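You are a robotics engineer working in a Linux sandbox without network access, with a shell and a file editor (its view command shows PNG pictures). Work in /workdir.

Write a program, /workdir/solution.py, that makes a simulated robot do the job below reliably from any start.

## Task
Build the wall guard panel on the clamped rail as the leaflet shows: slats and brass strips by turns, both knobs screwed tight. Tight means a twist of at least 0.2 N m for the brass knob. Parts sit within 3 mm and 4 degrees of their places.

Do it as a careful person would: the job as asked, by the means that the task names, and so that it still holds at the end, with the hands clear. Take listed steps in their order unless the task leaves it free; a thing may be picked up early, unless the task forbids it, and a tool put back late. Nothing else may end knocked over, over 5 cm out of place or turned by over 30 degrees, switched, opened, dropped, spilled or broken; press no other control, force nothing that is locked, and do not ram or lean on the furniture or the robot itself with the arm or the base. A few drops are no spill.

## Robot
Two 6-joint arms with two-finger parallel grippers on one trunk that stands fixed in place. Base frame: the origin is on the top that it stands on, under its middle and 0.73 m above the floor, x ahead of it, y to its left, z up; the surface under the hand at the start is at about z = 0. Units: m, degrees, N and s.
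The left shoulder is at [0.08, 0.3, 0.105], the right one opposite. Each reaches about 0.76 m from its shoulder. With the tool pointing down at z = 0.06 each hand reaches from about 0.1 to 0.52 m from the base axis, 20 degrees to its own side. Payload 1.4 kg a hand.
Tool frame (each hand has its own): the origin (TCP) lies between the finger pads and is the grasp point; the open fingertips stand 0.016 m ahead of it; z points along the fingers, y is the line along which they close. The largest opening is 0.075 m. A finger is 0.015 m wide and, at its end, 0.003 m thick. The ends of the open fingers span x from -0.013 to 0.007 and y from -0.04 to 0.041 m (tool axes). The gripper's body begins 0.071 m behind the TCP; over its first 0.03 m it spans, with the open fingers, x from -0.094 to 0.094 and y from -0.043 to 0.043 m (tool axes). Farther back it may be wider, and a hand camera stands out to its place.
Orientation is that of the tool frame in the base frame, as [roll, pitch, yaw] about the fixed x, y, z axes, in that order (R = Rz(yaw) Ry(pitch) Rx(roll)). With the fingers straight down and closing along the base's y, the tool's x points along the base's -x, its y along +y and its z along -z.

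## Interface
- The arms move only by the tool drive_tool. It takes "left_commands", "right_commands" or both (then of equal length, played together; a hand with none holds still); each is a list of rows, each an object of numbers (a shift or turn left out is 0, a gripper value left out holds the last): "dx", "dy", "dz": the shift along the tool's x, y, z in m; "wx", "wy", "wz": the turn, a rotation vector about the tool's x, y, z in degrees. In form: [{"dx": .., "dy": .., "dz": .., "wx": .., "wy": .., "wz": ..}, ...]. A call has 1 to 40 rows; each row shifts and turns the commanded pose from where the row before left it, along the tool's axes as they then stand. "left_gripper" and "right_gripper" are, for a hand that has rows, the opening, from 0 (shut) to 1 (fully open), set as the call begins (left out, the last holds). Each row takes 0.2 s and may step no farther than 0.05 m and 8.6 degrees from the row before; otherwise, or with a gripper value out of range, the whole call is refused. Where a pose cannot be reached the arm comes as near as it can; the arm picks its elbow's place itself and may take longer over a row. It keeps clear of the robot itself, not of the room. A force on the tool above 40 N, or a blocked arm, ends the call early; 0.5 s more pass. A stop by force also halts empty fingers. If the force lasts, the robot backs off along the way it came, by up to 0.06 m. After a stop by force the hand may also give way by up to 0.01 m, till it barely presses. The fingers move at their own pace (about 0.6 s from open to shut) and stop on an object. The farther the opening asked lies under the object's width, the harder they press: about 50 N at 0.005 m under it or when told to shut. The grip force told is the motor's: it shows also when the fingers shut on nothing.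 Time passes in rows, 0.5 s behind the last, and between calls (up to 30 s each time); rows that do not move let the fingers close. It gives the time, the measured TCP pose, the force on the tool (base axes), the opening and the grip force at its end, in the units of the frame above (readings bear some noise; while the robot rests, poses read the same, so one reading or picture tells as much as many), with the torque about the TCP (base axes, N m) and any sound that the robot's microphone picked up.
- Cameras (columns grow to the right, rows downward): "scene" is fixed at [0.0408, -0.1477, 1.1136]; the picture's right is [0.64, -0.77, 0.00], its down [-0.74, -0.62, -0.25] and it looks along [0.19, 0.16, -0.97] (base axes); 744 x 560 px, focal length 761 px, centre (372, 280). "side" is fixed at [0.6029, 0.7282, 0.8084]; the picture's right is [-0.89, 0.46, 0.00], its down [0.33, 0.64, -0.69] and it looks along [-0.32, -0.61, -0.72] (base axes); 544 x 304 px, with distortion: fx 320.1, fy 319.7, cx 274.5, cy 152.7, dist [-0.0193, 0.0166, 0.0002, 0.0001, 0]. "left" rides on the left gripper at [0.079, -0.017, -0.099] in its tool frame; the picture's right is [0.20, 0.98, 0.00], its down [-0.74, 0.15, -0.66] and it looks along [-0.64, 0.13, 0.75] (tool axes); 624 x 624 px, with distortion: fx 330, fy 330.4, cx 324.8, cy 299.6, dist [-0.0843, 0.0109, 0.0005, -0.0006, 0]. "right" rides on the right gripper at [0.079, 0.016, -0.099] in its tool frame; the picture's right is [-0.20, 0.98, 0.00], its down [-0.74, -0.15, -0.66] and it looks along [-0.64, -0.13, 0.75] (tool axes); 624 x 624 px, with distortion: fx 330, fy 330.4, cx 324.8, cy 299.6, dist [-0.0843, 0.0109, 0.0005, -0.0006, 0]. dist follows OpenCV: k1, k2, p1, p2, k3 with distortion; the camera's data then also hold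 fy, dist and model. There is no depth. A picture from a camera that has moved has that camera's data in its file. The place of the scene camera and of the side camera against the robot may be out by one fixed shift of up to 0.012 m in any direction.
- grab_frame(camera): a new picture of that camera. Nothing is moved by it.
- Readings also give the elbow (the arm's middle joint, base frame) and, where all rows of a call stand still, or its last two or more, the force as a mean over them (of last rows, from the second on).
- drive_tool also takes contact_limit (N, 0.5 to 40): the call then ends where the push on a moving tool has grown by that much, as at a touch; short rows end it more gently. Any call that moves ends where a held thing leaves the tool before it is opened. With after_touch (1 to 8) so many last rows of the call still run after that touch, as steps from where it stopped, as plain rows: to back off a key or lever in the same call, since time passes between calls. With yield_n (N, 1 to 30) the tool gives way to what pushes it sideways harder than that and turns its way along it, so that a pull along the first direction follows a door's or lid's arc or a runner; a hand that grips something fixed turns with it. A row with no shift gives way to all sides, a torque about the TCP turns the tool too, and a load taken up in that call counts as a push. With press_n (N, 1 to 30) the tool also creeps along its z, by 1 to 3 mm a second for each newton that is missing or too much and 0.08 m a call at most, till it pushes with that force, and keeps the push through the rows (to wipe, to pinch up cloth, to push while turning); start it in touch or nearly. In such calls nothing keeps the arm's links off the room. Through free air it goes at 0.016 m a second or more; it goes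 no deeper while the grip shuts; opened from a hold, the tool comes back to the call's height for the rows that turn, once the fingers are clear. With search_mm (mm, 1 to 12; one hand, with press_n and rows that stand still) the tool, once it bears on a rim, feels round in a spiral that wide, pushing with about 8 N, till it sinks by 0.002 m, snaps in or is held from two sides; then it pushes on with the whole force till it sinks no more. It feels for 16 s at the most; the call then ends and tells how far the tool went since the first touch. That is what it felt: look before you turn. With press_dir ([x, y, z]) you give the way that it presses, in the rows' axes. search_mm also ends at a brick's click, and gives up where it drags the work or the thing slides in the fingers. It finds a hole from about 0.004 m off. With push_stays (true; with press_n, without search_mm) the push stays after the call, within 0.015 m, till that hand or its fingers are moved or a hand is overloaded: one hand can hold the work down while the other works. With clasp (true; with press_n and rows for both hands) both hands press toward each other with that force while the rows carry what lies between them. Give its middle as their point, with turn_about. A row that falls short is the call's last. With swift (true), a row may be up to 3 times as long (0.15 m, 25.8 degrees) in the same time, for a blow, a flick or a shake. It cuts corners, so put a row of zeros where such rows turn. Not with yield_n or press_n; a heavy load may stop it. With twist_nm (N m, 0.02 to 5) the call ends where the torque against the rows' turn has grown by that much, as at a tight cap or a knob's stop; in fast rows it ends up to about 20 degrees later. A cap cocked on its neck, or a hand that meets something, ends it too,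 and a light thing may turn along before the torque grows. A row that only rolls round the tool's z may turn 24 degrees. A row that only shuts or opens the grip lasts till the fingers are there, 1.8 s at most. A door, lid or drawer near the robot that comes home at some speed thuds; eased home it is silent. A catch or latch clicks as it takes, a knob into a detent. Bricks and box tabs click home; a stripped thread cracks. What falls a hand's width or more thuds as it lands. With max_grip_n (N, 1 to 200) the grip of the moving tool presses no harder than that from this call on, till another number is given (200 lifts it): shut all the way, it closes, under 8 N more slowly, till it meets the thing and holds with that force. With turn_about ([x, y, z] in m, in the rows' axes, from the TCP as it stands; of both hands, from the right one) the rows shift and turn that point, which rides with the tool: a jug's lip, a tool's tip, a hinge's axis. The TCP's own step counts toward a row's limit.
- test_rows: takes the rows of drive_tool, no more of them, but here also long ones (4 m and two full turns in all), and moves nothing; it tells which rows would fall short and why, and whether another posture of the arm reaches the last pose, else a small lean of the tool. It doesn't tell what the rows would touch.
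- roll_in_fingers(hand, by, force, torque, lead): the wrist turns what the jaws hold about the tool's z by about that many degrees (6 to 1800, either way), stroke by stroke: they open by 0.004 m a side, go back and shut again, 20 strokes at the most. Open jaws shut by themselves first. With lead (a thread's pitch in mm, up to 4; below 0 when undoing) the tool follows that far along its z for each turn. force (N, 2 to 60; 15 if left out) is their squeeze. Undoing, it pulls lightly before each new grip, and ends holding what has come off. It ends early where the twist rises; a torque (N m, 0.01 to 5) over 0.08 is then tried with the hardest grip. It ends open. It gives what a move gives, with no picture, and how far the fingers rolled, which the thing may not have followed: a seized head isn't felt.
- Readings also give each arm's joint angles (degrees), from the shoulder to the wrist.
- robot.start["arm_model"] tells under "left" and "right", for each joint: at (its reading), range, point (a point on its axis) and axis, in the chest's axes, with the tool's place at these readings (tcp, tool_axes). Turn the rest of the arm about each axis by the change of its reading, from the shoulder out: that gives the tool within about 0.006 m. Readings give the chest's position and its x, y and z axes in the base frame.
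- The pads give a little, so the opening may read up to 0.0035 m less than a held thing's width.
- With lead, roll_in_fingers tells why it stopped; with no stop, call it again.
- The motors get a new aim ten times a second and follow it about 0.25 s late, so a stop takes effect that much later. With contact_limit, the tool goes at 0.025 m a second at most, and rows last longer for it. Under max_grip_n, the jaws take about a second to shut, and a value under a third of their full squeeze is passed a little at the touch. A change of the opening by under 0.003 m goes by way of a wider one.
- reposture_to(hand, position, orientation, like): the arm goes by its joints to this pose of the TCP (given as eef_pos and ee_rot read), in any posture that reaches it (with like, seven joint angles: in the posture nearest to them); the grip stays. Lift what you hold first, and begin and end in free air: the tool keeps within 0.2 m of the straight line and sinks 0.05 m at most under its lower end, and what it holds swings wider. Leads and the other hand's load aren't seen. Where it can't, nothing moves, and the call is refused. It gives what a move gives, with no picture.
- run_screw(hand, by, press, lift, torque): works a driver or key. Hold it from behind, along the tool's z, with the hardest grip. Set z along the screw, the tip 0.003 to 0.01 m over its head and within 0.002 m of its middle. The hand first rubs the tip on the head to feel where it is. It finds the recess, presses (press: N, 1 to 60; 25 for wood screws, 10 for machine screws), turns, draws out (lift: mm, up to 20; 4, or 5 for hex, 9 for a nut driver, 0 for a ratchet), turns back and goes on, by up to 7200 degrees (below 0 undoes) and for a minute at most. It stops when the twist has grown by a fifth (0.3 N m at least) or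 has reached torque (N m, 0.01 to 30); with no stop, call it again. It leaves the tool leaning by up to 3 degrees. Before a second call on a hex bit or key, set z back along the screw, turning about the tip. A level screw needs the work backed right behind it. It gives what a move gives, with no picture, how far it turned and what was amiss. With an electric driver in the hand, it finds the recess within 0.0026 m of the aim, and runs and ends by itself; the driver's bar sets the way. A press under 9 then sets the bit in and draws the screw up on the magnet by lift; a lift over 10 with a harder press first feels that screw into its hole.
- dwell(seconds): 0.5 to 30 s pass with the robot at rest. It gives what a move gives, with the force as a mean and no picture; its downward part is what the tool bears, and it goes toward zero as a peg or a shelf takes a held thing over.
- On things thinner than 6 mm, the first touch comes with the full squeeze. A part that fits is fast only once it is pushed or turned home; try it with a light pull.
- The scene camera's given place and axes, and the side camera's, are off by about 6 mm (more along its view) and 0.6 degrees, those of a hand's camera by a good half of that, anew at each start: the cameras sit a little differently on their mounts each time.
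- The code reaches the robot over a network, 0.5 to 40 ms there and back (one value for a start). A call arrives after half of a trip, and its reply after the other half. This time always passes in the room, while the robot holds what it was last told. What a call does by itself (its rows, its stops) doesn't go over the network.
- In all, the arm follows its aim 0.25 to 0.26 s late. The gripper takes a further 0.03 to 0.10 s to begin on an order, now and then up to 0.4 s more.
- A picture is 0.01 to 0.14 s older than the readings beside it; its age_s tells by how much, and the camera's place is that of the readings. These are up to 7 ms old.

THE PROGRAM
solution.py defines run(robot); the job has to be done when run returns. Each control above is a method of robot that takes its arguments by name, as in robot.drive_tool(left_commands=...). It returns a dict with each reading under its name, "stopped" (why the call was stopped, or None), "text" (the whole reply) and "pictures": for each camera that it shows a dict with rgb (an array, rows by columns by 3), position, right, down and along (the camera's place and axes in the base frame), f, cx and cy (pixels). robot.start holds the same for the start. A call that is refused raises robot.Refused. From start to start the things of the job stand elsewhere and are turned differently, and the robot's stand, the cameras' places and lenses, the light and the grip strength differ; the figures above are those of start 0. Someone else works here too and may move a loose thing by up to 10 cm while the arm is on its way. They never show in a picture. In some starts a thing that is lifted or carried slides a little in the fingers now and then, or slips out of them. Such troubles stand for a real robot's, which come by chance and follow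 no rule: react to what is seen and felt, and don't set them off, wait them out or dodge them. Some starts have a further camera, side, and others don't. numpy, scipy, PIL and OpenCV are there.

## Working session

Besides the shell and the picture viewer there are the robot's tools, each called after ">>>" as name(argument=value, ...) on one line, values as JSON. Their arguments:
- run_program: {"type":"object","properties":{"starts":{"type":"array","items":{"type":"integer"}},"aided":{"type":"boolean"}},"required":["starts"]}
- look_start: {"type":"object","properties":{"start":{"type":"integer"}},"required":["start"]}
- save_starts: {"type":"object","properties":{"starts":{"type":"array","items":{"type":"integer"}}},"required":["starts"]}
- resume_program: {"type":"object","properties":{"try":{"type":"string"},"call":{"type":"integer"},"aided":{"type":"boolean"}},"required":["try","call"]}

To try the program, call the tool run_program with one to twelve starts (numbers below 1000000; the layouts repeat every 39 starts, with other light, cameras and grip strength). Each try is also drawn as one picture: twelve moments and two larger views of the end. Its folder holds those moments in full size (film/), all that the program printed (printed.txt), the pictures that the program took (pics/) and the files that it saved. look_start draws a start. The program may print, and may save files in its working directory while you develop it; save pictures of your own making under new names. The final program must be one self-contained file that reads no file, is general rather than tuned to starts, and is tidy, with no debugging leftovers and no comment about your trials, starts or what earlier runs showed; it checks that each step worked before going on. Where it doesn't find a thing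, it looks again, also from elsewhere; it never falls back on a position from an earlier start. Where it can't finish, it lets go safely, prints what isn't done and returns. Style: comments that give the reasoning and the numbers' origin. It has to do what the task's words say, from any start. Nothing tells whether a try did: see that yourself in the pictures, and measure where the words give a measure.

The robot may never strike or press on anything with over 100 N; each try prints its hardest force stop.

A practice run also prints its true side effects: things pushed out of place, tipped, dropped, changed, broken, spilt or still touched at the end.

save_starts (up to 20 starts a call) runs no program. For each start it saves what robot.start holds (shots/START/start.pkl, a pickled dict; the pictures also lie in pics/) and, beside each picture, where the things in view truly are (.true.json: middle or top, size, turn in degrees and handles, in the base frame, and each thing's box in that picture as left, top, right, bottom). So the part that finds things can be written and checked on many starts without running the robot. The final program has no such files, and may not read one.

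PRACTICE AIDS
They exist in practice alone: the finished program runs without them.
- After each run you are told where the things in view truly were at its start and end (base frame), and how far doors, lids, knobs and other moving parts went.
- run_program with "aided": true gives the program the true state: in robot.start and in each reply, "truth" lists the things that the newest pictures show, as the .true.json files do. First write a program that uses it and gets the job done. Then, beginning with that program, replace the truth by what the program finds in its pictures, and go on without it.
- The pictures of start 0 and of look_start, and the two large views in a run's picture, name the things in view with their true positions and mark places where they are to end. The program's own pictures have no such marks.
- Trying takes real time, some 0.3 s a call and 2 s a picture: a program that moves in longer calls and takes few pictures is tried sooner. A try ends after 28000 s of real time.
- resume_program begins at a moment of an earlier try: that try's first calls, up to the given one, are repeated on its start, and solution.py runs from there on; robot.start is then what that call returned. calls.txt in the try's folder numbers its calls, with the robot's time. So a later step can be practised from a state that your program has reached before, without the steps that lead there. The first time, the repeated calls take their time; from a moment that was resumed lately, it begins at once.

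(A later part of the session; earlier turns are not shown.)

```bash
cd /workdir; cat src/10_base.py src/30_vision.py
```

```text
"""Builds the wall guard panel on the clamped rail, in the leaflet's order: two stiles, slats and
brass strips by turns, the top rail, two knobs.

The fits are about a millimetre, while the arms' readings are off by millimetres and degrees. So
the program first calibrates arms and cameras on the clamped rail, finds the loose parts, and then
measures each part once more before it is taken, in the hand before it goes in, and in its place.
All measuring is one operation: shapes of known size are aligned with the edges in the pictures.

Units are m, rad, N and s. A pose is a 4 x 4 matrix; a small change of pose is a rotation vector
about the pose's own origin followed by a shift, both in the base's axes.
"""
from contextlib import suppress

import cv2
import numpy as np
from scipy import linalg, ndimage, sparse
from scipy.spatial import ConvexHull
from scipy.spatial.distance import cdist
from scipy.spatial.transform import Rotation

MM = 0.001
DEG = np.pi / 180
RANDOM = np.random.default_rng(0)


class Setback(Exception):
    """A step did not work out; the text says how."""


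class NoWay(Setback):
    """The arm has not moved, because it found no way."""


class Slipped(Setback):
    """The fingers have lost their hold."""


class NotSeen(Setback):
    """The pictures do not show a part where it should be."""


# ---------------------------------------------------------------------------------------- poses

def pose(axes, origin):
    """Pose(s) from rotation matrices and positions."""
    axes, origin = np.asarray(axes, float), np.asarray(origin, float)
    result = np.zeros(np.broadcast_shapes(axes.shape[:-2], origin.shape[:-1]) + (4, 4))
    result[..., :3, :3], result[..., :3, 3], result[..., 3, 3] = axes, origin, 1
    return result


def shift(x=0.0, y=0.0, z=0.0):
    return pose(np.eye(3), np.stack(np.broadcast_arrays(x, y, z), -1))


def spin(axis, angle):
    """Turn(s) about 'x', 'y' or 'z'."""
    i, j = {'x': (1, 2), 'y': (2, 0), 'z': (0, 1)}[axis]
    result = np.tile(np.eye(4), np.shape(angle) + (1, 1))
    result[..., i, i] = result[..., j, j] = np.cos(angle)
    result[..., j, i] = np.sin(angle)
    result[..., i, j] = -np.sin(angle)
    return result


def inv(T):
    axes = np.swapaxes(T[..., :3, :3], -1, -2)
    return pose(axes, -(axes @ T[..., :3, 3:])[..., 0])


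def apply(T, points):
    """Points (n, 3) carried by pose(s) T."""
    return points @ np.swapaxes(T[..., :3, :3], -1, -2) + T[..., None, :3, 3]


def nudge(T, change):
    change = np.asarray(change, float)
    return pose(Rotation.from_rotvec(change[..., :3]).as_matrix() @ T[..., :3, :3],
                T[..., :3, 3] + change[..., 3:])


def offset(T, start):
    """The change that leads from start to T."""
    turned = T[..., :3, :3] @ np.swapaxes(start[..., :3, :3], -1, -2)
    return np.concatenate([Rotation.from_matrix(turned).as_rotvec(), T[..., :3, 3] - start[..., :3, 3]], -1)


def between(start, end, step=5 * MM, angle=2 * DEG):
    """Poses on the straight way, the start left out."""
    change = offset(end, start)
    count = int(np.ceil(max(norm(change[3:]) / step, norm(change[:3]) / angle, 1)))
    return nudge(start, np.outer(np.arange(1, count + 1) / count, change))


def norm(vectors):
    return np.linalg.norm(vectors, axis=-1)


def unit(vectors):
    return vectors / norm(vectors)[..., None]


def grid(*axes):
    """All combinations of the values, one to a row."""
    return np.stack(np.meshgrid(*axes, indexing='ij'), -1).reshape(-1, len(axes))


def batches(values, size=100):
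    return [values[first:first + size] for first in range(0, len(values), size)]


def spread(turn, move):
    """Covariance of a change of pose from its standard deviations (one for all axes, or three)."""
    return np.diag(np.r_[np.broadcast_to(turn, 3), np.broadcast_to(move, 3)] ** 2)


# --------------------------------------------------------------------------------------- vision

def camera_pose(picture):
    axes = np.array([picture['right'], picture['down'], picture['along']]).T
    return pose(Rotation.from_matrix(axes).as_matrix(), picture['position'])


class Camera:
    """A fixed camera. Its errors (here: of its pose) are learnt from the pictures."""

    def __init__(self, name, picture):
        self.name, self.given = name, camera_pose(picture)
        self.errors = np.zeros(6)
        self.doubt = spread(0.8 * DEG, 12 * MM)     # the data sheet's 0.6 degrees, 6 and 12 mm

    def scatter(self, slopes):
        """Covariance of a picture's pose about what a perfect calibration would say."""
        return spread(0.01 * DEG, 0.1 * MM)

    def locate(self, given, errors):
        """Where the camera truly is when its place is given so."""
        return nudge(given, errors)


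class View:
    """A picture and the pose that it was taken from."""

    def __init__(self, camera, picture, robot_balls=None):
        self.camera, self.rgb, self.given = camera, picture['rgb'], camera_pose(picture)
        self.size = np.array(self.rgb.shape[1::-1])
        self.focal = np.array([picture['f'], picture.get('fy', picture['f'])])
        self.centre = np.array([picture['cx'], picture['cy']]) - 0.5
        self.dist = np.array(picture.get('dist', np.zeros(5)), float)
        self.predict()
        self.T = self.expected
        self.hide(robot_balls)

    def predict(self):
        """The pose that the calibration expects, and how it depends on the camera's errors."""
        errors = self.camera.errors
        self.expected = self.camera.locate(self.given, errors)
        self.slopes = np.array([offset(self.camera.locate(self.given, errors + step), self.expected)
                                for step in 1e-5 * np.eye(len(errors))]).T / 1e-5

    def hide(self, balls):
        """Depth map (at a quarter of the size) of the robot, which is given as balls x, y, z, radius."""
        self.robot_depth = np.full(self.size[::-1] // 4 + 1, 9, 'f4')
        if balls is None:
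            return
        centres = apply(inv(self.T), balls[:, :3])
        first = unit(np.cross(centres, [0.3, 1, 0]))
        second = unit(np.cross(centres, first))
        angles = np.linspace(0, 2 * np.pi, 10, endpoint=False)[:, None, None]
        rims = centres + (balls[:, 3:] + MM) * 1.05 * (np.cos(angles) * first + np.sin(angles) * second)
        outlines = np.clip(self.pixel(rims) / 4, -999, 999).astype(np.int32)
        for k in np.argsort(-centres[:, 2]):
            if centres[k, 2] > max(0.02, 0.5 * norm(centres[k]) - balls[k, 3]) and rims[:, k, 2].min() > 0:
                cv2.fillConvexPoly(self.robot_depth, outlines[:, k].copy(), centres[k, 2])

    def pixel(self, points):
        """Pixels of points in the camera's frame."""
        xy = points[..., :2] / np.maximum(points[..., 2:], MM)
        x, y, (k1, k2, p1, p2) = xy[..., 0], xy[..., 1], self.dist[:4]
        r2 = np.minimum(x * x + y * y, 3)
        skew = np.stack([2 * p1 * x * y + p2 * (r2 + 2 * x * x), p1 * (r2 + 2 * y * y) + 2 * p2 * x * y], -1)
        return (xy * (1 + k1 * r2 + k2 * r2 * r2)[..., None] + skew) * self.focal + self.centre

    def shows(self, points):
        """Pixels of points in the camera's frame, and which are in the picture and not behind the robot."""
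        pixels = self.pixel(points)
        inner = np.clip(pixels, 3, self.size - 4)
        cell = inner.astype(int) // 4
        depth = points[..., 2]
        return pixels, (inner == pixels).all(-1) & (depth > 0.02) & (depth < self.robot_depth[cell[..., 1], cell[..., 0]])


def cast(view, bodies, xy):
    """Follows rays (x/z, y/z) to the bodies or the table: depth, material, normal and body (-1: table)."""
    rays = np.c_[xy, np.ones(len(xy))]
    depth = view.T[2, 3] / np.maximum(-rays @ view.T[2, :3], 0.01)
    material, owner = np.full(len(rays), PLAIN), np.full(len(rays), -1)
    normal = np.tile([0, 0, 1.0], (len(rays), 1))

    def passing(among, corners):
        if corners[:, 2].min() < 5 * MM:
            return among if corners[:, 2].max() > 5 * MM else among[:0]
        flat, x, y = corners[:, :2] / corners[:, 2:], xy[among, 0], xy[among, 1]
        low, high = flat.min(0), flat.max(0)
        return among[(x > low[0]) & (x < high[0]) & (y > low[1]) & (y < high[1])]

    for k, body in enumerate(bodies):
        seen = inv(view.T) @ body.T
        near, eye = passing(np.arange(len(rays)), apply(seen, body.kind.corners)), inv(seen)
        for piece in body.kind.pieces if len(near) else ():
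            i = passing(near, apply(seen, piece.corners))
            if len(i):
                reach, facing = piece.hit(eye[:3, 3], rays[i] @ seen[:3, :3])
                first = reach < depth[i]
                i = i[first]
                depth[i], material[i], owner[i] = reach[first], piece.material, k
                normal[i] = facing[first] @ body.T[:3, :3].T
    return depth, material, normal, owner


class Edges:
    """Points on those edges of the wanted bodies that a view should show, a few pixels apart."""

    def __init__(self, view, wanted, bodies, spacing=4):
        to_camera, eye = inv(view.T), view.T[None, :3, 3]
        lines, owner = [], []
        for body in wanted:
            origin = apply(inv(body.T), eye)[0]
            lines.append(apply(to_camera @ body.T, np.concatenate([p.outline(origin) for p in body.kind.pieces])))
            owner.append(np.full(len(lines[-1]), bodies.index(body)))
        lines, owner = np.concatenate(lines), np.concatenate(owner)

        depth = np.maximum(lines[..., 2], 0.03)
        length = norm(np.diff(lines[..., :2] / depth[..., None], axis=1)[:, 0]) * view.focal[0]
        count = np.where(length > 1.5, np.clip(np.round(length / spacing), 1, 200), 0).astype(int)
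        line = np.repeat(np.arange(len(lines)), count)
        share = (np.arange(len(line)) - (np.cumsum(count) - count)[line] + 0.5) / count[line]
        share = share * depth[line, 0] / (share * depth[line, 0] + (1 - share) * depth[line, 1])
        along = lines[line, 1] - lines[line, 0]
        points = lines[line, 0] + share[:, None] * along
        pixels, shown = view.shows(points)
        points, along, pixels, owner = points[shown], along[shown], pixels[shown], owner[line[shown]]

        # A ray to either side tells whether the edge is hidden, and what differs across it.
        xy = points[:, :2] / points[:, 2:]
        aside = unit((along[:, :2] - xy * along[:, 2:])[:, ::-1] * [-1, 1]) * 0.8 / view.focal[0]
        depth, material, normal, met = (a.reshape(2, len(xy), *a.shape[1:])
                                        for a in cast(view, bodies, np.r_[xy - aside, xy + aside]))
        slack = 0.5 * MM + 4 * points[:, 2] / view.focal[0]
        keep = (depth.min(0) > points[:, 2] - slack) & ((met == owner) & (np.abs(depth - points[:, 2]) < slack)).any(0)
        keep &= ((material[0] != material[1]) | ((normal[0] * normal[1]).sum(1) < 0.8) | (met[0] != met[1])
                 | (np.abs(depth[0] - depth[1]) > 2 * slack))
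        points, along = points[keep], along[keep]

        self.view, self.owner, self.pixels = view, owner[keep], pixels[keep]
        self.points = apply(view.T, points)
        self.warmer = np.sign(WARMTH[material[1]] - WARMTH[material[0]])[keep]    # the more coloured side
        self.across = unit((view.pixel(points + 1e-3 * along) - self.pixels)[:, ::-1] * [-1, 1])
        self.gain = np.stack([((view.pixel(points + step) - self.pixels) * self.across).sum(1)
                              for step in 1e-5 * np.eye(3)], 1) @ view.T[:3, :3].T / 1e-5

    def slopes(self, origin):
        """Pixels across the edges for a change of the points' pose about the origin(s)."""
        return np.c_[np.cross(self.points - origin, self.gain), self.gain]

    def likeness(self, moves, blur):
        """For each of many rigid moves of the points: how well the outlines then follow the change of colour."""
        colour = cv2.resize(self.view.rgb, None, fx=0.5, fy=0.5, interpolation=cv2.INTER_AREA).astype('f4')
        tint = cv2.GaussianBlur((colour[..., 0] - colour[..., 2]) / (colour.mean(2) + 12), (0, 0), blur / 2)
        rise = np.dstack([cv2.Sobel(tint, -1, 1, 0), cv2.Sobel(tint, -1, 0, 1)]) * blur / 4
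        used = self.warmer != 0
        if not used.any():
            return np.zeros(len(moves))
        spots = self.view.pixel(apply(inv(self.view.T) @ moves, self.points[used])) / 2 - 0.25
        rise = cv2.remap(rise, np.clip(spots, -9, 9999).astype('f4'), None, cv2.INTER_LINEAR)
        return np.tanh((rise * self.across[used]).sum(-1) * self.warmer[used] * 3).sum(1)

    def strength(self, reach):
        """How much the picture looks like these edges, at every half pixel up to reach to both sides."""
        image = cv2.GaussianBlur(self.view.rgb.astype('f4'), (0, 0), 0.7)
        steps = np.arange(-reach - 1, reach + 1.1, 0.5)
        spots = (self.pixels[:, None] + steps[:, None] * self.across[:, None]).astype('f4')
        along = (1.5 * self.across[:, None, ::-1] * [1, -1]).astype('f4')
        colour = sum(cv2.remap(image, spots + k * along, None, cv2.INTER_LINEAR, borderMode=cv2.BORDER_REPLICATE)
                     for k in (-1, 0, 1)) / 3
        red, green, blue = colour[..., 0], colour[..., 1], colour[..., 2]
        light = (red + green + blue) / 3 + 12        # the 12 keeps the grain of dark places down
        level = cv2.blur(light, (9, 1))[:, 2:-2]
        bright, warm, hue, tint = (a[:, 4:] - a[:, :-4] for a in
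                                   (light, red - blue, green - (red + blue) / 2, (red - blue) / light))
        coloured = warm ** 2 + 2 * hue ** 2
        # An outline against the table must get warmer towards the part; a shadow's edge does not.
        outline = np.sqrt(bright ** 2 / 4 + coloured) * np.clip(self.warmer[:, None] * tint / 0.08, 0, 1)
        return np.where(self.warmer[:, None] != 0, outline, 0.8 * np.sqrt(bright ** 2 + coloured)) / level

    def candidates(self, reach):
        """For each point, the five best edges in the picture: their distance in pixels and their weight."""
        if not len(self.pixels):
            return np.zeros((0, 5)), np.zeros((0, 5))
        strength = self.strength(reach)
        before, here, after = strength[:, :-2], strength[:, 1:-1], strength[:, 2:]
        peak = (here > before) & (here >= after) & (here > 0.035)
        place = (np.arange(1, strength.shape[1] - 1) / 2 - reach
                 + peak * (before - after) / 4 / np.minimum(before - 2 * here + after, -1e-6))
        weight = peak * here / (here + 0.12) * np.sqrt(here / (strength.max(1, keepdims=True) + 1e-6))
        best = np.argsort(-weight, 1)[:, :5]
        return np.take_along_axis(place, best, 1), np.take_along_axis(weight, best, 1)


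def views_doubt(views):
    """Joint covariance of the views' poses: views of one camera share its calibration errors."""
    shared = np.block([[a.slopes @ a.camera.doubt @ b.slopes.T if a.camera is b.camera else np.zeros((6, 6))
                        for b in views] for a in views])
    return shared + linalg.block_diag(*[view.camera.scatter(view.slopes) for view in views])


def align(views, loose, bodies, reaches, marks=(), steady=False):
    """Moves the loose bodies ({body: covariance of its pose}) and, unless steady, the views until edges
    and pictures agree. Marks are bodies that stay put and help to place the views. Each round looks
    so many pixels to both sides. Returns the covariance of the result, views first."""
    moving = list(views) + list(loose)
    anchors = np.array([view.T if steady else view.expected for view in views] + [body.T for body in loose])
    prior = linalg.block_diag(1e12 * np.eye(6 * len(views)) if steady else np.linalg.inv(views_doubt(views)),
                              *[np.linalg.inv(doubt) for doubt in loose.values()])
    slots = np.array([moving.index(body) if body in loose else -1 for body in bodies])
    origins = np.array([body.T[:3, 3] for body in bodies])
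    for reach in reaches:
        values, columns, found = [], [], []
        for k, view in enumerate(views):
            edges = Edges(view, list(loose) + list(marks), bodies)
            slot = slots[edges.owner, None]
            values.append(np.c_[-edges.slopes(view.T[:3, 3]), edges.slopes(origins[edges.owner]) * (slot >= 0)])
            columns.append(np.c_[np.full_like(slot, 6 * k) + np.arange(6), 6 * np.maximum(slot, 0) + np.arange(6)])
            found.append(edges.candidates(reach))
        place, weight = (np.concatenate(a) for a in zip(*found))
        slopes = sparse.csr_matrix((np.concatenate(values).ravel(), np.concatenate(columns).ravel(),
                                    12 * np.arange(len(place) + 1)), (len(place), len(prior)))
        moved, change = offset(np.array([m.T for m in moving]), anchors).ravel(), np.zeros(len(prior))
        # Each point is drawn to its candidates by how near they are, with a pull that narrows step by step.
        for width in np.geomspace(0.45 * reach, max(0.5, 0.1 * reach), 8):
            miss = place - (slopes @ change)[:, None]
            pull = weight * np.exp(-0.5 * (miss / width) ** 2)
            scale = 1 / (pull.sum(1) + 0.2) / (1 + width ** 2) / 3      # neighbours err alike: a third each
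            normal = prior + (slopes.T @ sparse.diags(scale * pull.sum(1)) @ slopes).toarray()
            change += np.linalg.solve(normal, slopes.T @ (scale * (pull * miss).sum(1)) - prior @ (moved + change))
        for thing, step in zip(moving, change.reshape(-1, 6)):
            thing.T = nudge(thing.T, step)
    return np.linalg.inv(normal)


def learn(views, left_over=None):
    """Puts the aligned views' departure from their expected poses down to the cameras' errors. Given the
    covariance that the alignment left over, the calibration also becomes that much surer."""
    doubt = views_doubt(views)
    surprise = np.concatenate([offset(view.T, view.expected) for view in views])
    for camera in {view.camera for view in views}:
        slopes = np.concatenate([view.slopes if view.camera is camera else np.zeros((6, len(camera.errors)))
                                 for view in views])
        gain = np.linalg.solve(doubt, slopes @ camera.doubt).T
        camera.errors = camera.errors + gain @ surprise
        if left_over is not None:
            camera.doubt = camera.doubt - gain @ (doubt - left_over[:len(doubt), :len(doubt)]) @ gain.T
    for view in views:
        view.predict()


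def climb(score, doubt, blurs, count=600):
    """Cross-entropy search for the best scoring change, starting from draws with the given covariance."""
    best = np.zeros(len(doubt))
    for blur in blurs:
        draws = RANDOM.multivariate_normal(best, doubt, count, method='cholesky')
        elite = draws[np.argsort(-score(draws, blur))[:count // 12]]
        best, doubt = elite.mean(0), 0.8 * np.cov(elite.T) + 0.3 * doubt
    return best


def find_jig(views):
    """Tries the clamped rail all over the part of the table that both arms reach."""
    jig = Body(JIG, shift(0.38, -0.04))
    edges = [Edges(view, [jig], [jig], spacing=8) for view in views]
    places = grid(np.arange(0.25, 0.52, 0.006), np.arange(-0.26, 0.22, 0.006), np.array([-4, 0, 4]) * DEG)
    poses = shift(places[:, 0], places[:, 1]) @ spin('z', places[:, 2])
    scores = np.concatenate([sum(e.likeness(some @ inv(jig.T), 3) for e in edges) for some in np.array_split(poses, 10)])
    jig.T = poses[scores.argmax()]
    return jig


def aim_roughly(views, jig):
    """Brings the views of one uncalibrated camera near enough to their true poses for align to take over.
    All of them share the same few errors, so a chance match in one of them does not win."""
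    edges = [Edges(view, [jig], [jig], spacing=10) for view in views]
    doubt = views[0].camera.doubt.copy()
    doubt[3:5, 3:5] += np.eye(2) * (10 * MM) ** 2        # the rail's place is as yet only roughly known

    def score(errors, blur):
        return sum(e.likeness(e.view.T @ inv(nudge(e.view.expected, errors @ e.view.slopes.T)), blur) for e in edges)

    errors = climb(score, doubt, np.geomspace(9, 2.5, 12))
    for view in views:
        view.T = nudge(view.expected, view.slopes @ errors)
```

```bash
cd /workdir; cat src/35_search.py src/50_space.py
```

```text
# -------------------------------------------------------------------------------- finding parts

def colour_maps(view, jig):
    """For each pixel: how surely it is teak, how surely brass, and whether it counts, each from 0 to 255."""
    image = cv2.GaussianBlur(view.rgb.astype('f4'), (0, 0), 0.8) + 1
    # The bare table makes up the greyer half of what lies around the rail, and gives the colour cast.
    table = grid(np.arange(-0.35, 0.1, 0.01), np.arange(-0.44, 0.44, 0.01), [0])
    pixels, shown = view.shows(apply(inv(view.T) @ jig.T, table))
    if shown.sum() > 50:
        samples = image[tuple(pixels[shown].round().astype(int).T[::-1])]
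        samples = samples / samples.mean(1, keepdims=True)
        tint = samples[:, 0] - samples[:, 2]
        image /= np.median(samples[tint <= np.percentile(tint, 70)], 0)
    red, green, blue = np.moveaxis(image / (image.mean(2, keepdims=True) + 12), 2, 0)
    # Table, paper and the tan racks have a hue of 0 +- 0.012 on this scale, teak -0.075 and brass +0.11.
    hue = green - (red + blue) / 2 - 0.055 * (red - blue)
    coloured = np.clip((red - blue - 0.1) / 0.25, 0, 1)
    maps = np.dstack([coloured * np.clip((-hue - 0.01) / 0.03, 0, 1), coloured * np.clip((hue - 0.015) / 0.04, 0, 1),
                      np.ones_like(hue)])
    maps[0, 0] = 0
    return (255 * maps).astype('u1')


class Cloud:
    """The space over the bench as cubes; those that look like teak or brass from every side are filled."""

    STEP = 3 * MM

    def __init__(self, views, jig):
        self.views, self.maps = views, [colour_maps(view, jig) for view in views]
        self.low = jig.T[:3, 3] + [-0.42, -0.47, self.STEP / 2]
        self.shape = (np.array([0.72, 0.98, 0.21]) / self.STEP).astype(int)
        self.cells = np.concatenate([self.carve(grid(slab, *map(np.arange, self.shape[1:])))
                                     for slab in np.array_split(np.arange(self.shape[0]), 60)])
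        self.points = self.low + self.STEP * self.cells
        self.spots = [self.project(view, self.points) for view in views]
        self.free = np.ones(len(self.cells), bool)
        self.filled, brass = self.vote()
        self.shares = {TEAK: 1 - brass, BRASS: brass}

    @staticmethod
    def project(view, points):
        """Index of each point's pixel; that of the first pixel, which says nothing, where it is not shown."""
        pixels, shown = view.shows(apply(inv(view.T), points))
        return (pixels.round() @ [1, view.size[0]] * shown).astype('i4')

    def carve(self, cells):
        votes = np.zeros((len(cells), 3), 'f4')
        for view, maps in zip(self.views, self.maps):
            votes += maps.reshape(-1, 3)[self.project(view, self.low + self.STEP * cells)] / 255
            alive = votes[:, 0] + votes[:, 1] > 0.6 * votes[:, 2] - 1.5
            cells, votes = cells[alive], votes[alive]
        return cells[votes[:, 0] + votes[:, 1] > 0.45 * votes[:, 2] + 0.5]

    def vote(self):
        """How surely each cube is filled, and how surely with brass."""
        teak, brass, seen = sum(maps.reshape(-1, 3)[spots] / 255 for maps, spots in zip(self.maps, self.spots)).T
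        return (np.clip(((teak + brass) / (seen + 0.8) - 0.45) / 0.35, 0, 1),
                np.clip(2 * brass / (teak + brass + 1e-6) - 0.5, 0, 1))

    def remove(self, body):
        """Empties the body's place; the pixels that it covers now speak less for anything else."""
        # No view sees bare table past the space just before and behind the panel, so that only seems filled.
        for aside in np.array([0, -10, 10] if body.built else [0]) * MM:
            self.free &= body.distance(self.points + [aside, 0, 0]) > 2.5 * MM
        for view, maps in zip(self.views, self.maps):
            for piece in body.kind.pieces:
                corners = apply(inv(view.T) @ body.T, piece.corners)
                if piece.material in (TEAK, BRASS) and corners[:, 2].min() > 0.02:
                    outline = cv2.convexHull(view.pixel(corners).clip(-3000, 3000).round().astype('i4'))
                    cv2.fillConvexPoly(maps, outline, 0)
                    cv2.polylines(maps, [outline], True, 0, 3)

    def field(self, material, but):
        """The cubes' filling with this material, but for the places of some bodies."""
        filled = (0.6 * self.filled + 0.4 * self.vote()[0]) * self.free * self.shares[material]
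        for body in but:
            filled *= body.distance(self.points) > 2.5 * MM
        field = np.zeros(self.shape, 'f4')
        field[tuple(self.cells.T)] = filled
        return field

    def at(self, field, points):
        spots = np.moveaxis((points - self.low) / self.STEP, -1, 0)
        return ndimage.map_coordinates(field, spots, order=1, mode='grid-constant')

    def fit(self, field, kind, poses):
        """How well the kind's inside is filled at these poses, and a shell around it empty."""
        inside = grid(*[np.linspace(-1, 1, 16 if half > 0.05 else 3) * (half - 2.5 * MM) for half in kind.half])
        shell = np.concatenate([np.where(np.arange(3) == axis, side * (kind.half + 4 * MM), inside)
                                [side * inside[:, axis] > kind.half[axis] - 3 * MM] for axis in range(3) for side in (1, -1)])
        ends = shell[np.abs(shell).max(1) > kind.half.max() + MM]
        filling = [self.at(field, apply(poses, points)).mean(-1) for points in (inside, shell, ends)]
        return filling[0] - 0.4 * filling[1] - 0.15 * filling[2]

    def best(self, kind, but):
        """The pose at which the kind fits the cloud best, or None."""
        field = self.field(kind.material, but)
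        core = ndimage.uniform_filter(field, int(2 * kind.half.min() / self.STEP) - 1)
        filled = self.points[core[tuple(self.cells.T)] > 0.5]
        if len(filled) < 20:
            return None
        if kind is KNOB:
            # The nuts of the neighbouring job look alike; they stand 0.48 m to the left of the rail.
            places = filled[RANDOM.integers(len(filled), size=6000)]
            places[:, 1] = np.minimum(places[:, 1], self.low[1] + 0.47 + 0.435)
            poses = pose(np.eye(3), places)
        else:
            # Two filled cubes nearly a part's length apart propose its axis.
            a, b = filled.astype('f4')[RANDOM.integers(len(filled), size=(2, 600000))]
            apart = np.abs(norm(b - a) / kind.half.max() - 1.75) < 0.25
            a, b = a[apart], b[apart]
            if not len(a):
                return None
            joined = sum(self.at(core, a + share * (b - a)) for share in np.linspace(0, 1, 12))
            a, b = (ends[np.argsort(-joined)[:150]] for ends in (a, b))
            axis = unit(b - a)
            level = unit(np.cross([1e-6, 0, 1], axis))
            poses = pose(np.stack([axis, level, np.cross(axis, level)], -1), (a + b) / 2)
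            rolls = spin('x', np.arange(0, 180, 22.5) * DEG) @ spin('y', 90 * DEG) if kind is STILE else spin('x', np.r_[0, 90 * DEG])
            poses = (poses[:, None] @ rolls).reshape(-1, 4, 4)
        start = poses[self.fit(field, kind, poses).argmax()]
        doubt = Body(kind, start).doubt(3 * MM, 0.1 * kind.half.clip(0.02))
        T = nudge(start, climb(lambda draws, _: self.fit(field, kind, nudge(start, draws)), doubt, range(8), 150))
        return T if self.fit(field, kind, T) > 0.25 else None


def agreement(views, body, bodies):
    """The share of the body's edges that the views do show, of those that they should. The ends of a bar
    count by themselves as well, since its long edges look the same wherever it lies along them."""
    shown, ends = [], []
    for view in views:
        edges = Edges(view, [body], bodies)
        place, weight = edges.candidates(3)
        shown.append(np.minimum((weight * np.exp(-0.5 * place ** 2)).max(1, initial=0) / 0.2, 1))
        ends.append(np.abs(unit(edges.gain) @ body.T[:3, :3] * body.kind.half).max(1) > 0.04)
    shown, ends = np.concatenate(shown), np.concatenate(ends)
    body.detail = f'{shown.sum() / (len(shown) + 10):.2f}/{len(shown)} e{shown[ends].sum() / max(ends.sum(), 1):.2f}/{ends.sum()}'  # dev
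    # A knob's inner edges, brass on brass, are a tenth of all, and are often lost in its gloss.
    return min(shown.sum() / (len(shown) + 10) + 0.1 * (body.kind is KNOB), 0.3 + (shown[ends].sum() + 5) / (ends.sum() + 5))


def guesses(kind, T):
    """The ways in which a part can rest that the cloud cannot tell apart."""
    if kind is KNOB:
        level = np.array([np.eye(4), spin('x', np.pi)] + list(spin('z', np.arange(0, 360, 30) * DEG) @ spin('x', 90 * DEG)))
        return shift(*T[:3, 3]) @ level
    if kind is STILE:
        if abs(T[2, 2]) > 0.97:
            T = shift(T[0, 3], T[1, 3], np.clip(T[2, 3], 0.076, 0.082) if T[2, 3] < 0.095 else T[2, 3])
        return T @ spin('z', np.arange(0, 360, 30) * DEG)
    level = unit(np.cross([1e-6, 0, 1], T[:3, 0]))
    upright = pose(np.stack([T[:3, 0], level, np.cross(T[:3, 0], level)], -1), T[:3, 3])
    return [upright, upright @ spin('x', 90 * DEG)]


def settle(views, body, bodies, poses):
    """Aligns the body from each of these poses and leaves it at the best. Returns whether it is really there."""
    views = sorted(views, key=lambda view: -len(Edges(view, [body], bodies).points))[:10]
    results = []
    for T in poses:
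        body.T = T
        align(views, {body: body.doubt(3 * MM, 3 * MM)}, bodies, (8, 5, 3), steady=True)
        results.append((agreement(views, body, bodies), body.T))
    # Strips and knobs look much the same from all sides, and most stand upright. Of a strip, the grip will tell.
    favour = np.r_[0.05 * (body.kind in (STRIP, KNOB)), np.zeros(len(results) - 1)]
    share, T = results[np.argmax(favour + [share for share, _ in results])]
    body.all=[round(float(r[0]),2) for r in results]  # dev
    # Its edges may also be those of a part that is known already.
    middle = apply(T, ball_chain(body.kind)[:, :3])
    there = share > 0.72 and all((other.distance(middle) < 0).mean() < 0.3 for other in bodies if other.kind in KIT and other is not body)
    body.T = T if there else poses[0]
    return there


def find_parts(views, jig, known, wanted):
    """Finds the wanted parts ({kind: count}) among the known bodies, the large ones first. Returns them,
    and the places that looked like a missing part but whose edges did not bear that out."""
    cloud, found, doubtful = Cloud(views, jig), [], []
    for body in known:
        cloud.remove(body)
    for kind in (RAIL, STILE, SLAT, STRIP, KNOB):
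        missing, rejected = wanted.get(kind, 0), []
        while missing and len(rejected) < 4 and (T := cloud.best(kind, rejected)) is not None:
            body = Body(kind, T)
            if settle(views, body, known + found + [body], guesses(kind, T)):
                cloud.remove(body)
                found.append(body)
                missing -= 1
            else:
                rejected.append(Body(kind, T))
        doubtful += rejected[:missing]
    return found, doubtful


# ----------------------------------------------------------------------------------- free space

FAR = 0.03      # gaps wider than this are all the same


def gaps_around(balls, bodies, others=()):
    """How far each of the balls is from the nearest of the bodies and of the other balls."""
    flat = balls.reshape(-1, 4)
    gaps = np.full(len(flat), FAR)
    low, high = ((flat[:, :3] + side * (flat[:, 3:] + FAR)).T.copy() for side in (-1, 1))
    lowest, highest = low.min(1, initial=9), high.max(1, initial=-9)

    def near(corners):
        start, end = corners.min(0), corners.max(0)
        if (start > highest).any() or (end < lowest).any():
            return ()
        i = np.nonzero((low[2] < end[2]) & (low[1] < end[1]) & (high[1] > start[1]))[0]
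        return i[(low[0, i] < end[0]) & (high[0, i] > start[0]) & (high[2, i] > start[2])]

    for body in bodies:
        for box, corners in zip(body.kind.boxes, apply(body.T, body.kind.box_corners)):
            if len(i := near(corners)):
                local = (flat[i, :3] - body.T[:3, 3]) @ body.T[:3, :3]
                gaps[i] = np.minimum(gaps[i], body.kind.distance(local, box) - flat[i, 3])
    for first in range(0, len(others), 19):
        some = others[first:first + 19]
        if len(i := near(np.r_[some[:, :3] - some[:, 3:], some[:, :3] + some[:, 3:]])):
            gaps[i] = np.minimum(gaps[i], (cdist(flat[i, :3], some[:, :3]) - some[:, 3]).min(1) - flat[i, 3])
    return gaps.reshape(balls.shape[:-1])


class Space:
    """What one arm has to keep clear of: these bodies and balls, and the robot's own fixed parts."""

    def __init__(self, arm, bodies, balls=np.zeros((0, 4))):
        self.arm, self.bodies, self.balls = arm, bodies, balls

    def clearance(self, q, opening, carried=np.zeros((0, 4))):
        """The least gap around the arm and the balls that it carries (in the tool's frame), in each posture.
        The fingers may come closer to things than the rest, whose shape is known less well."""
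        balls, tool = self.arm.balls(q, opening), self.arm.tool(q)
        balls[..., :ARM_COUNT, 3] += 3 * MM
        balls[..., ARM_COUNT + FINGER_COUNT:, 3] += 3 * MM
        balls = np.concatenate([balls, carry(tool, carried)], -2)
        hand, upper = balls[..., ARM_COUNT::2, :], balls[..., :len(ARM_BALLS[0]):2, :]
        own = norm(hand[..., None, :3] - upper[..., None, :, :3]) - hand[..., 3:] - upper[..., None, :, 3]
        # The robot keeps its own berth from where it believes the arm to be.
        believed = self.arm.balls(self.arm.believed(q)[0], opening) + [0, 0, 0, 3 * MM]
        return np.min([gaps_around(balls, self.bodies + [MAST], self.balls).min(-1), own.min((-1, -2)) - 6 * MM,
                       gaps_around(believed[..., :WRIST_ON, :], [], self.balls).min(-1),
                       gaps_around(believed[..., WRIST_ON:, :], STANDS + [MAST], self.balls).min(-1),
                       gaps_around(carry(tool, carried), STANDS + HUBS).min(-1, initial=FAR)], 0)

    def way(self, goal, opening, carried=np.zeros((0, 4))):
        """Postures to pass on the way to the goal, with as wide a berth as can be had; None if there is no way."""
        ends = np.array([self.arm.q, goal])
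        tips, gaps = self.arm.tool(ends)[:, :3, 3], self.clearance(ends, opening, carried)
        cramped = min(self.arm.leeway(ends).min() - DEG, 0)
        for berth, tries in ((25 * MM, 60), (14 * MM, 150), (7 * MM, 400)):
            def free(a, b):
                # No point of the arm moves more than about 10 mm from one check to the next.
                q = np.linspace(a, b, int(np.abs(b - a) @ [0.5, 0.45, 0.4, 0.25, 0.2, 0.15] / 0.012) + 2)
                # Near the two ends, the berth need be no wider than it is there.
                away = norm(self.arm.tool(q)[:, None, :3, 3] - tips)
                needed = np.minimum(berth, (gaps - 1.5 * MM + 6 * berth * away).min(1))
                return self.arm.leeway(q).min() > cramped and all(
                    (self.clearance(q[some], opening, carried) > needed[some]).all()
                    for some in (slice(len(q) % 6 // 2, None, 6), slice(None)))

            way = connect(*ends, free, tries)
            if way is not None:
                return (self.tighten(way, free) if len(carried) and len(way) > 2 else way)[1:]
        return None

    def tighten(self, way, free):
        """Makes the way shorter and lower: a part that slips out should not fall far, nor on other things."""
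        def exposure(*postures):
            tips = self.arm.tool(np.concatenate([np.linspace(a, b, 8) for a, b in zip(postures, postures[1:])]))[:, :3, 3]
            return norm(np.diff(tips, axis=0)) @ (tips[1:, 2] + tips[:-1, 2] + 0.1)

        way.insert(-1, (way[-2] + way[-1]) / 2)
        for k in RANDOM.integers(1, len(way) - 1, 100):
            before, here, after = way[k - 1:k + 2]
            straight = before + RANDOM.uniform(0.1, 0.9) * (after - before)
            new = here + (straight - here) * RANDOM.uniform(0, 0.8) * (RANDOM.random(6) < 0.7) + RANDOM.normal(0, 3 * DEG, 6)
            if exposure(before, new, after) < 0.99 * exposure(before, here, after) and free(before, new) and free(new, after):
                way[k] = new
        return shortened(way, free)


def random_postures(count):
    """Postures with the hand somewhere over the bench."""
    return RANDOM.uniform(np.array([-110, -65, 32, -70, -80, -112]) * DEG, np.array([110, 70, 150, 84, 80, 112]) * DEG,
                          (count, 6))


def connect(start, goal, free, tries):
    """Grows trees of free straight moves from both ends until they meet (RRT-Connect), then cuts corners."""
    if free(start, goal):
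        return [start, goal]
    trees = [[start]], [[goal]]         # each branch is the whole way from its root
    for k in range(tries):
        near, far = trees[k % 2], trees[1 - k % 2]
        toward = random_postures(1)[0]
        if k % 4 < 2:                   # most ways lead up and over
            toward = 0.25 * toward + 0.75 * np.r_[near[0][0][0], np.array([-30, 85, 60]) * DEG, near[0][0][4:]]
        branch = min(near, key=lambda way: norm(way[-1] - toward))
        step = branch[-1] + (toward - branch[-1]) * min(1, RANDOM.uniform(10, 50) * DEG / norm(toward - branch[-1]))
        if not free(branch[-1], step):
            continue
        near.append(branch + [step])
        other = min(far, key=lambda way: norm(way[-1] - step))
        if free(step, other[-1]):
            return shortened(near[-1] + other[::-1] if k % 2 == 0 else other + near[-1][::-1], free)
    return None


def shortened(way, free):
    """The way without the postures that it can do without."""
    kept = [0]
    while kept[-1] < len(way) - 1:
        kept.append(next(j for j in range(len(way) - 1, kept[-1], -1) if j == kept[-1] + 1 or free(way[kept[-1]], way[j])))
    return [way[j] for j in kept]
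```

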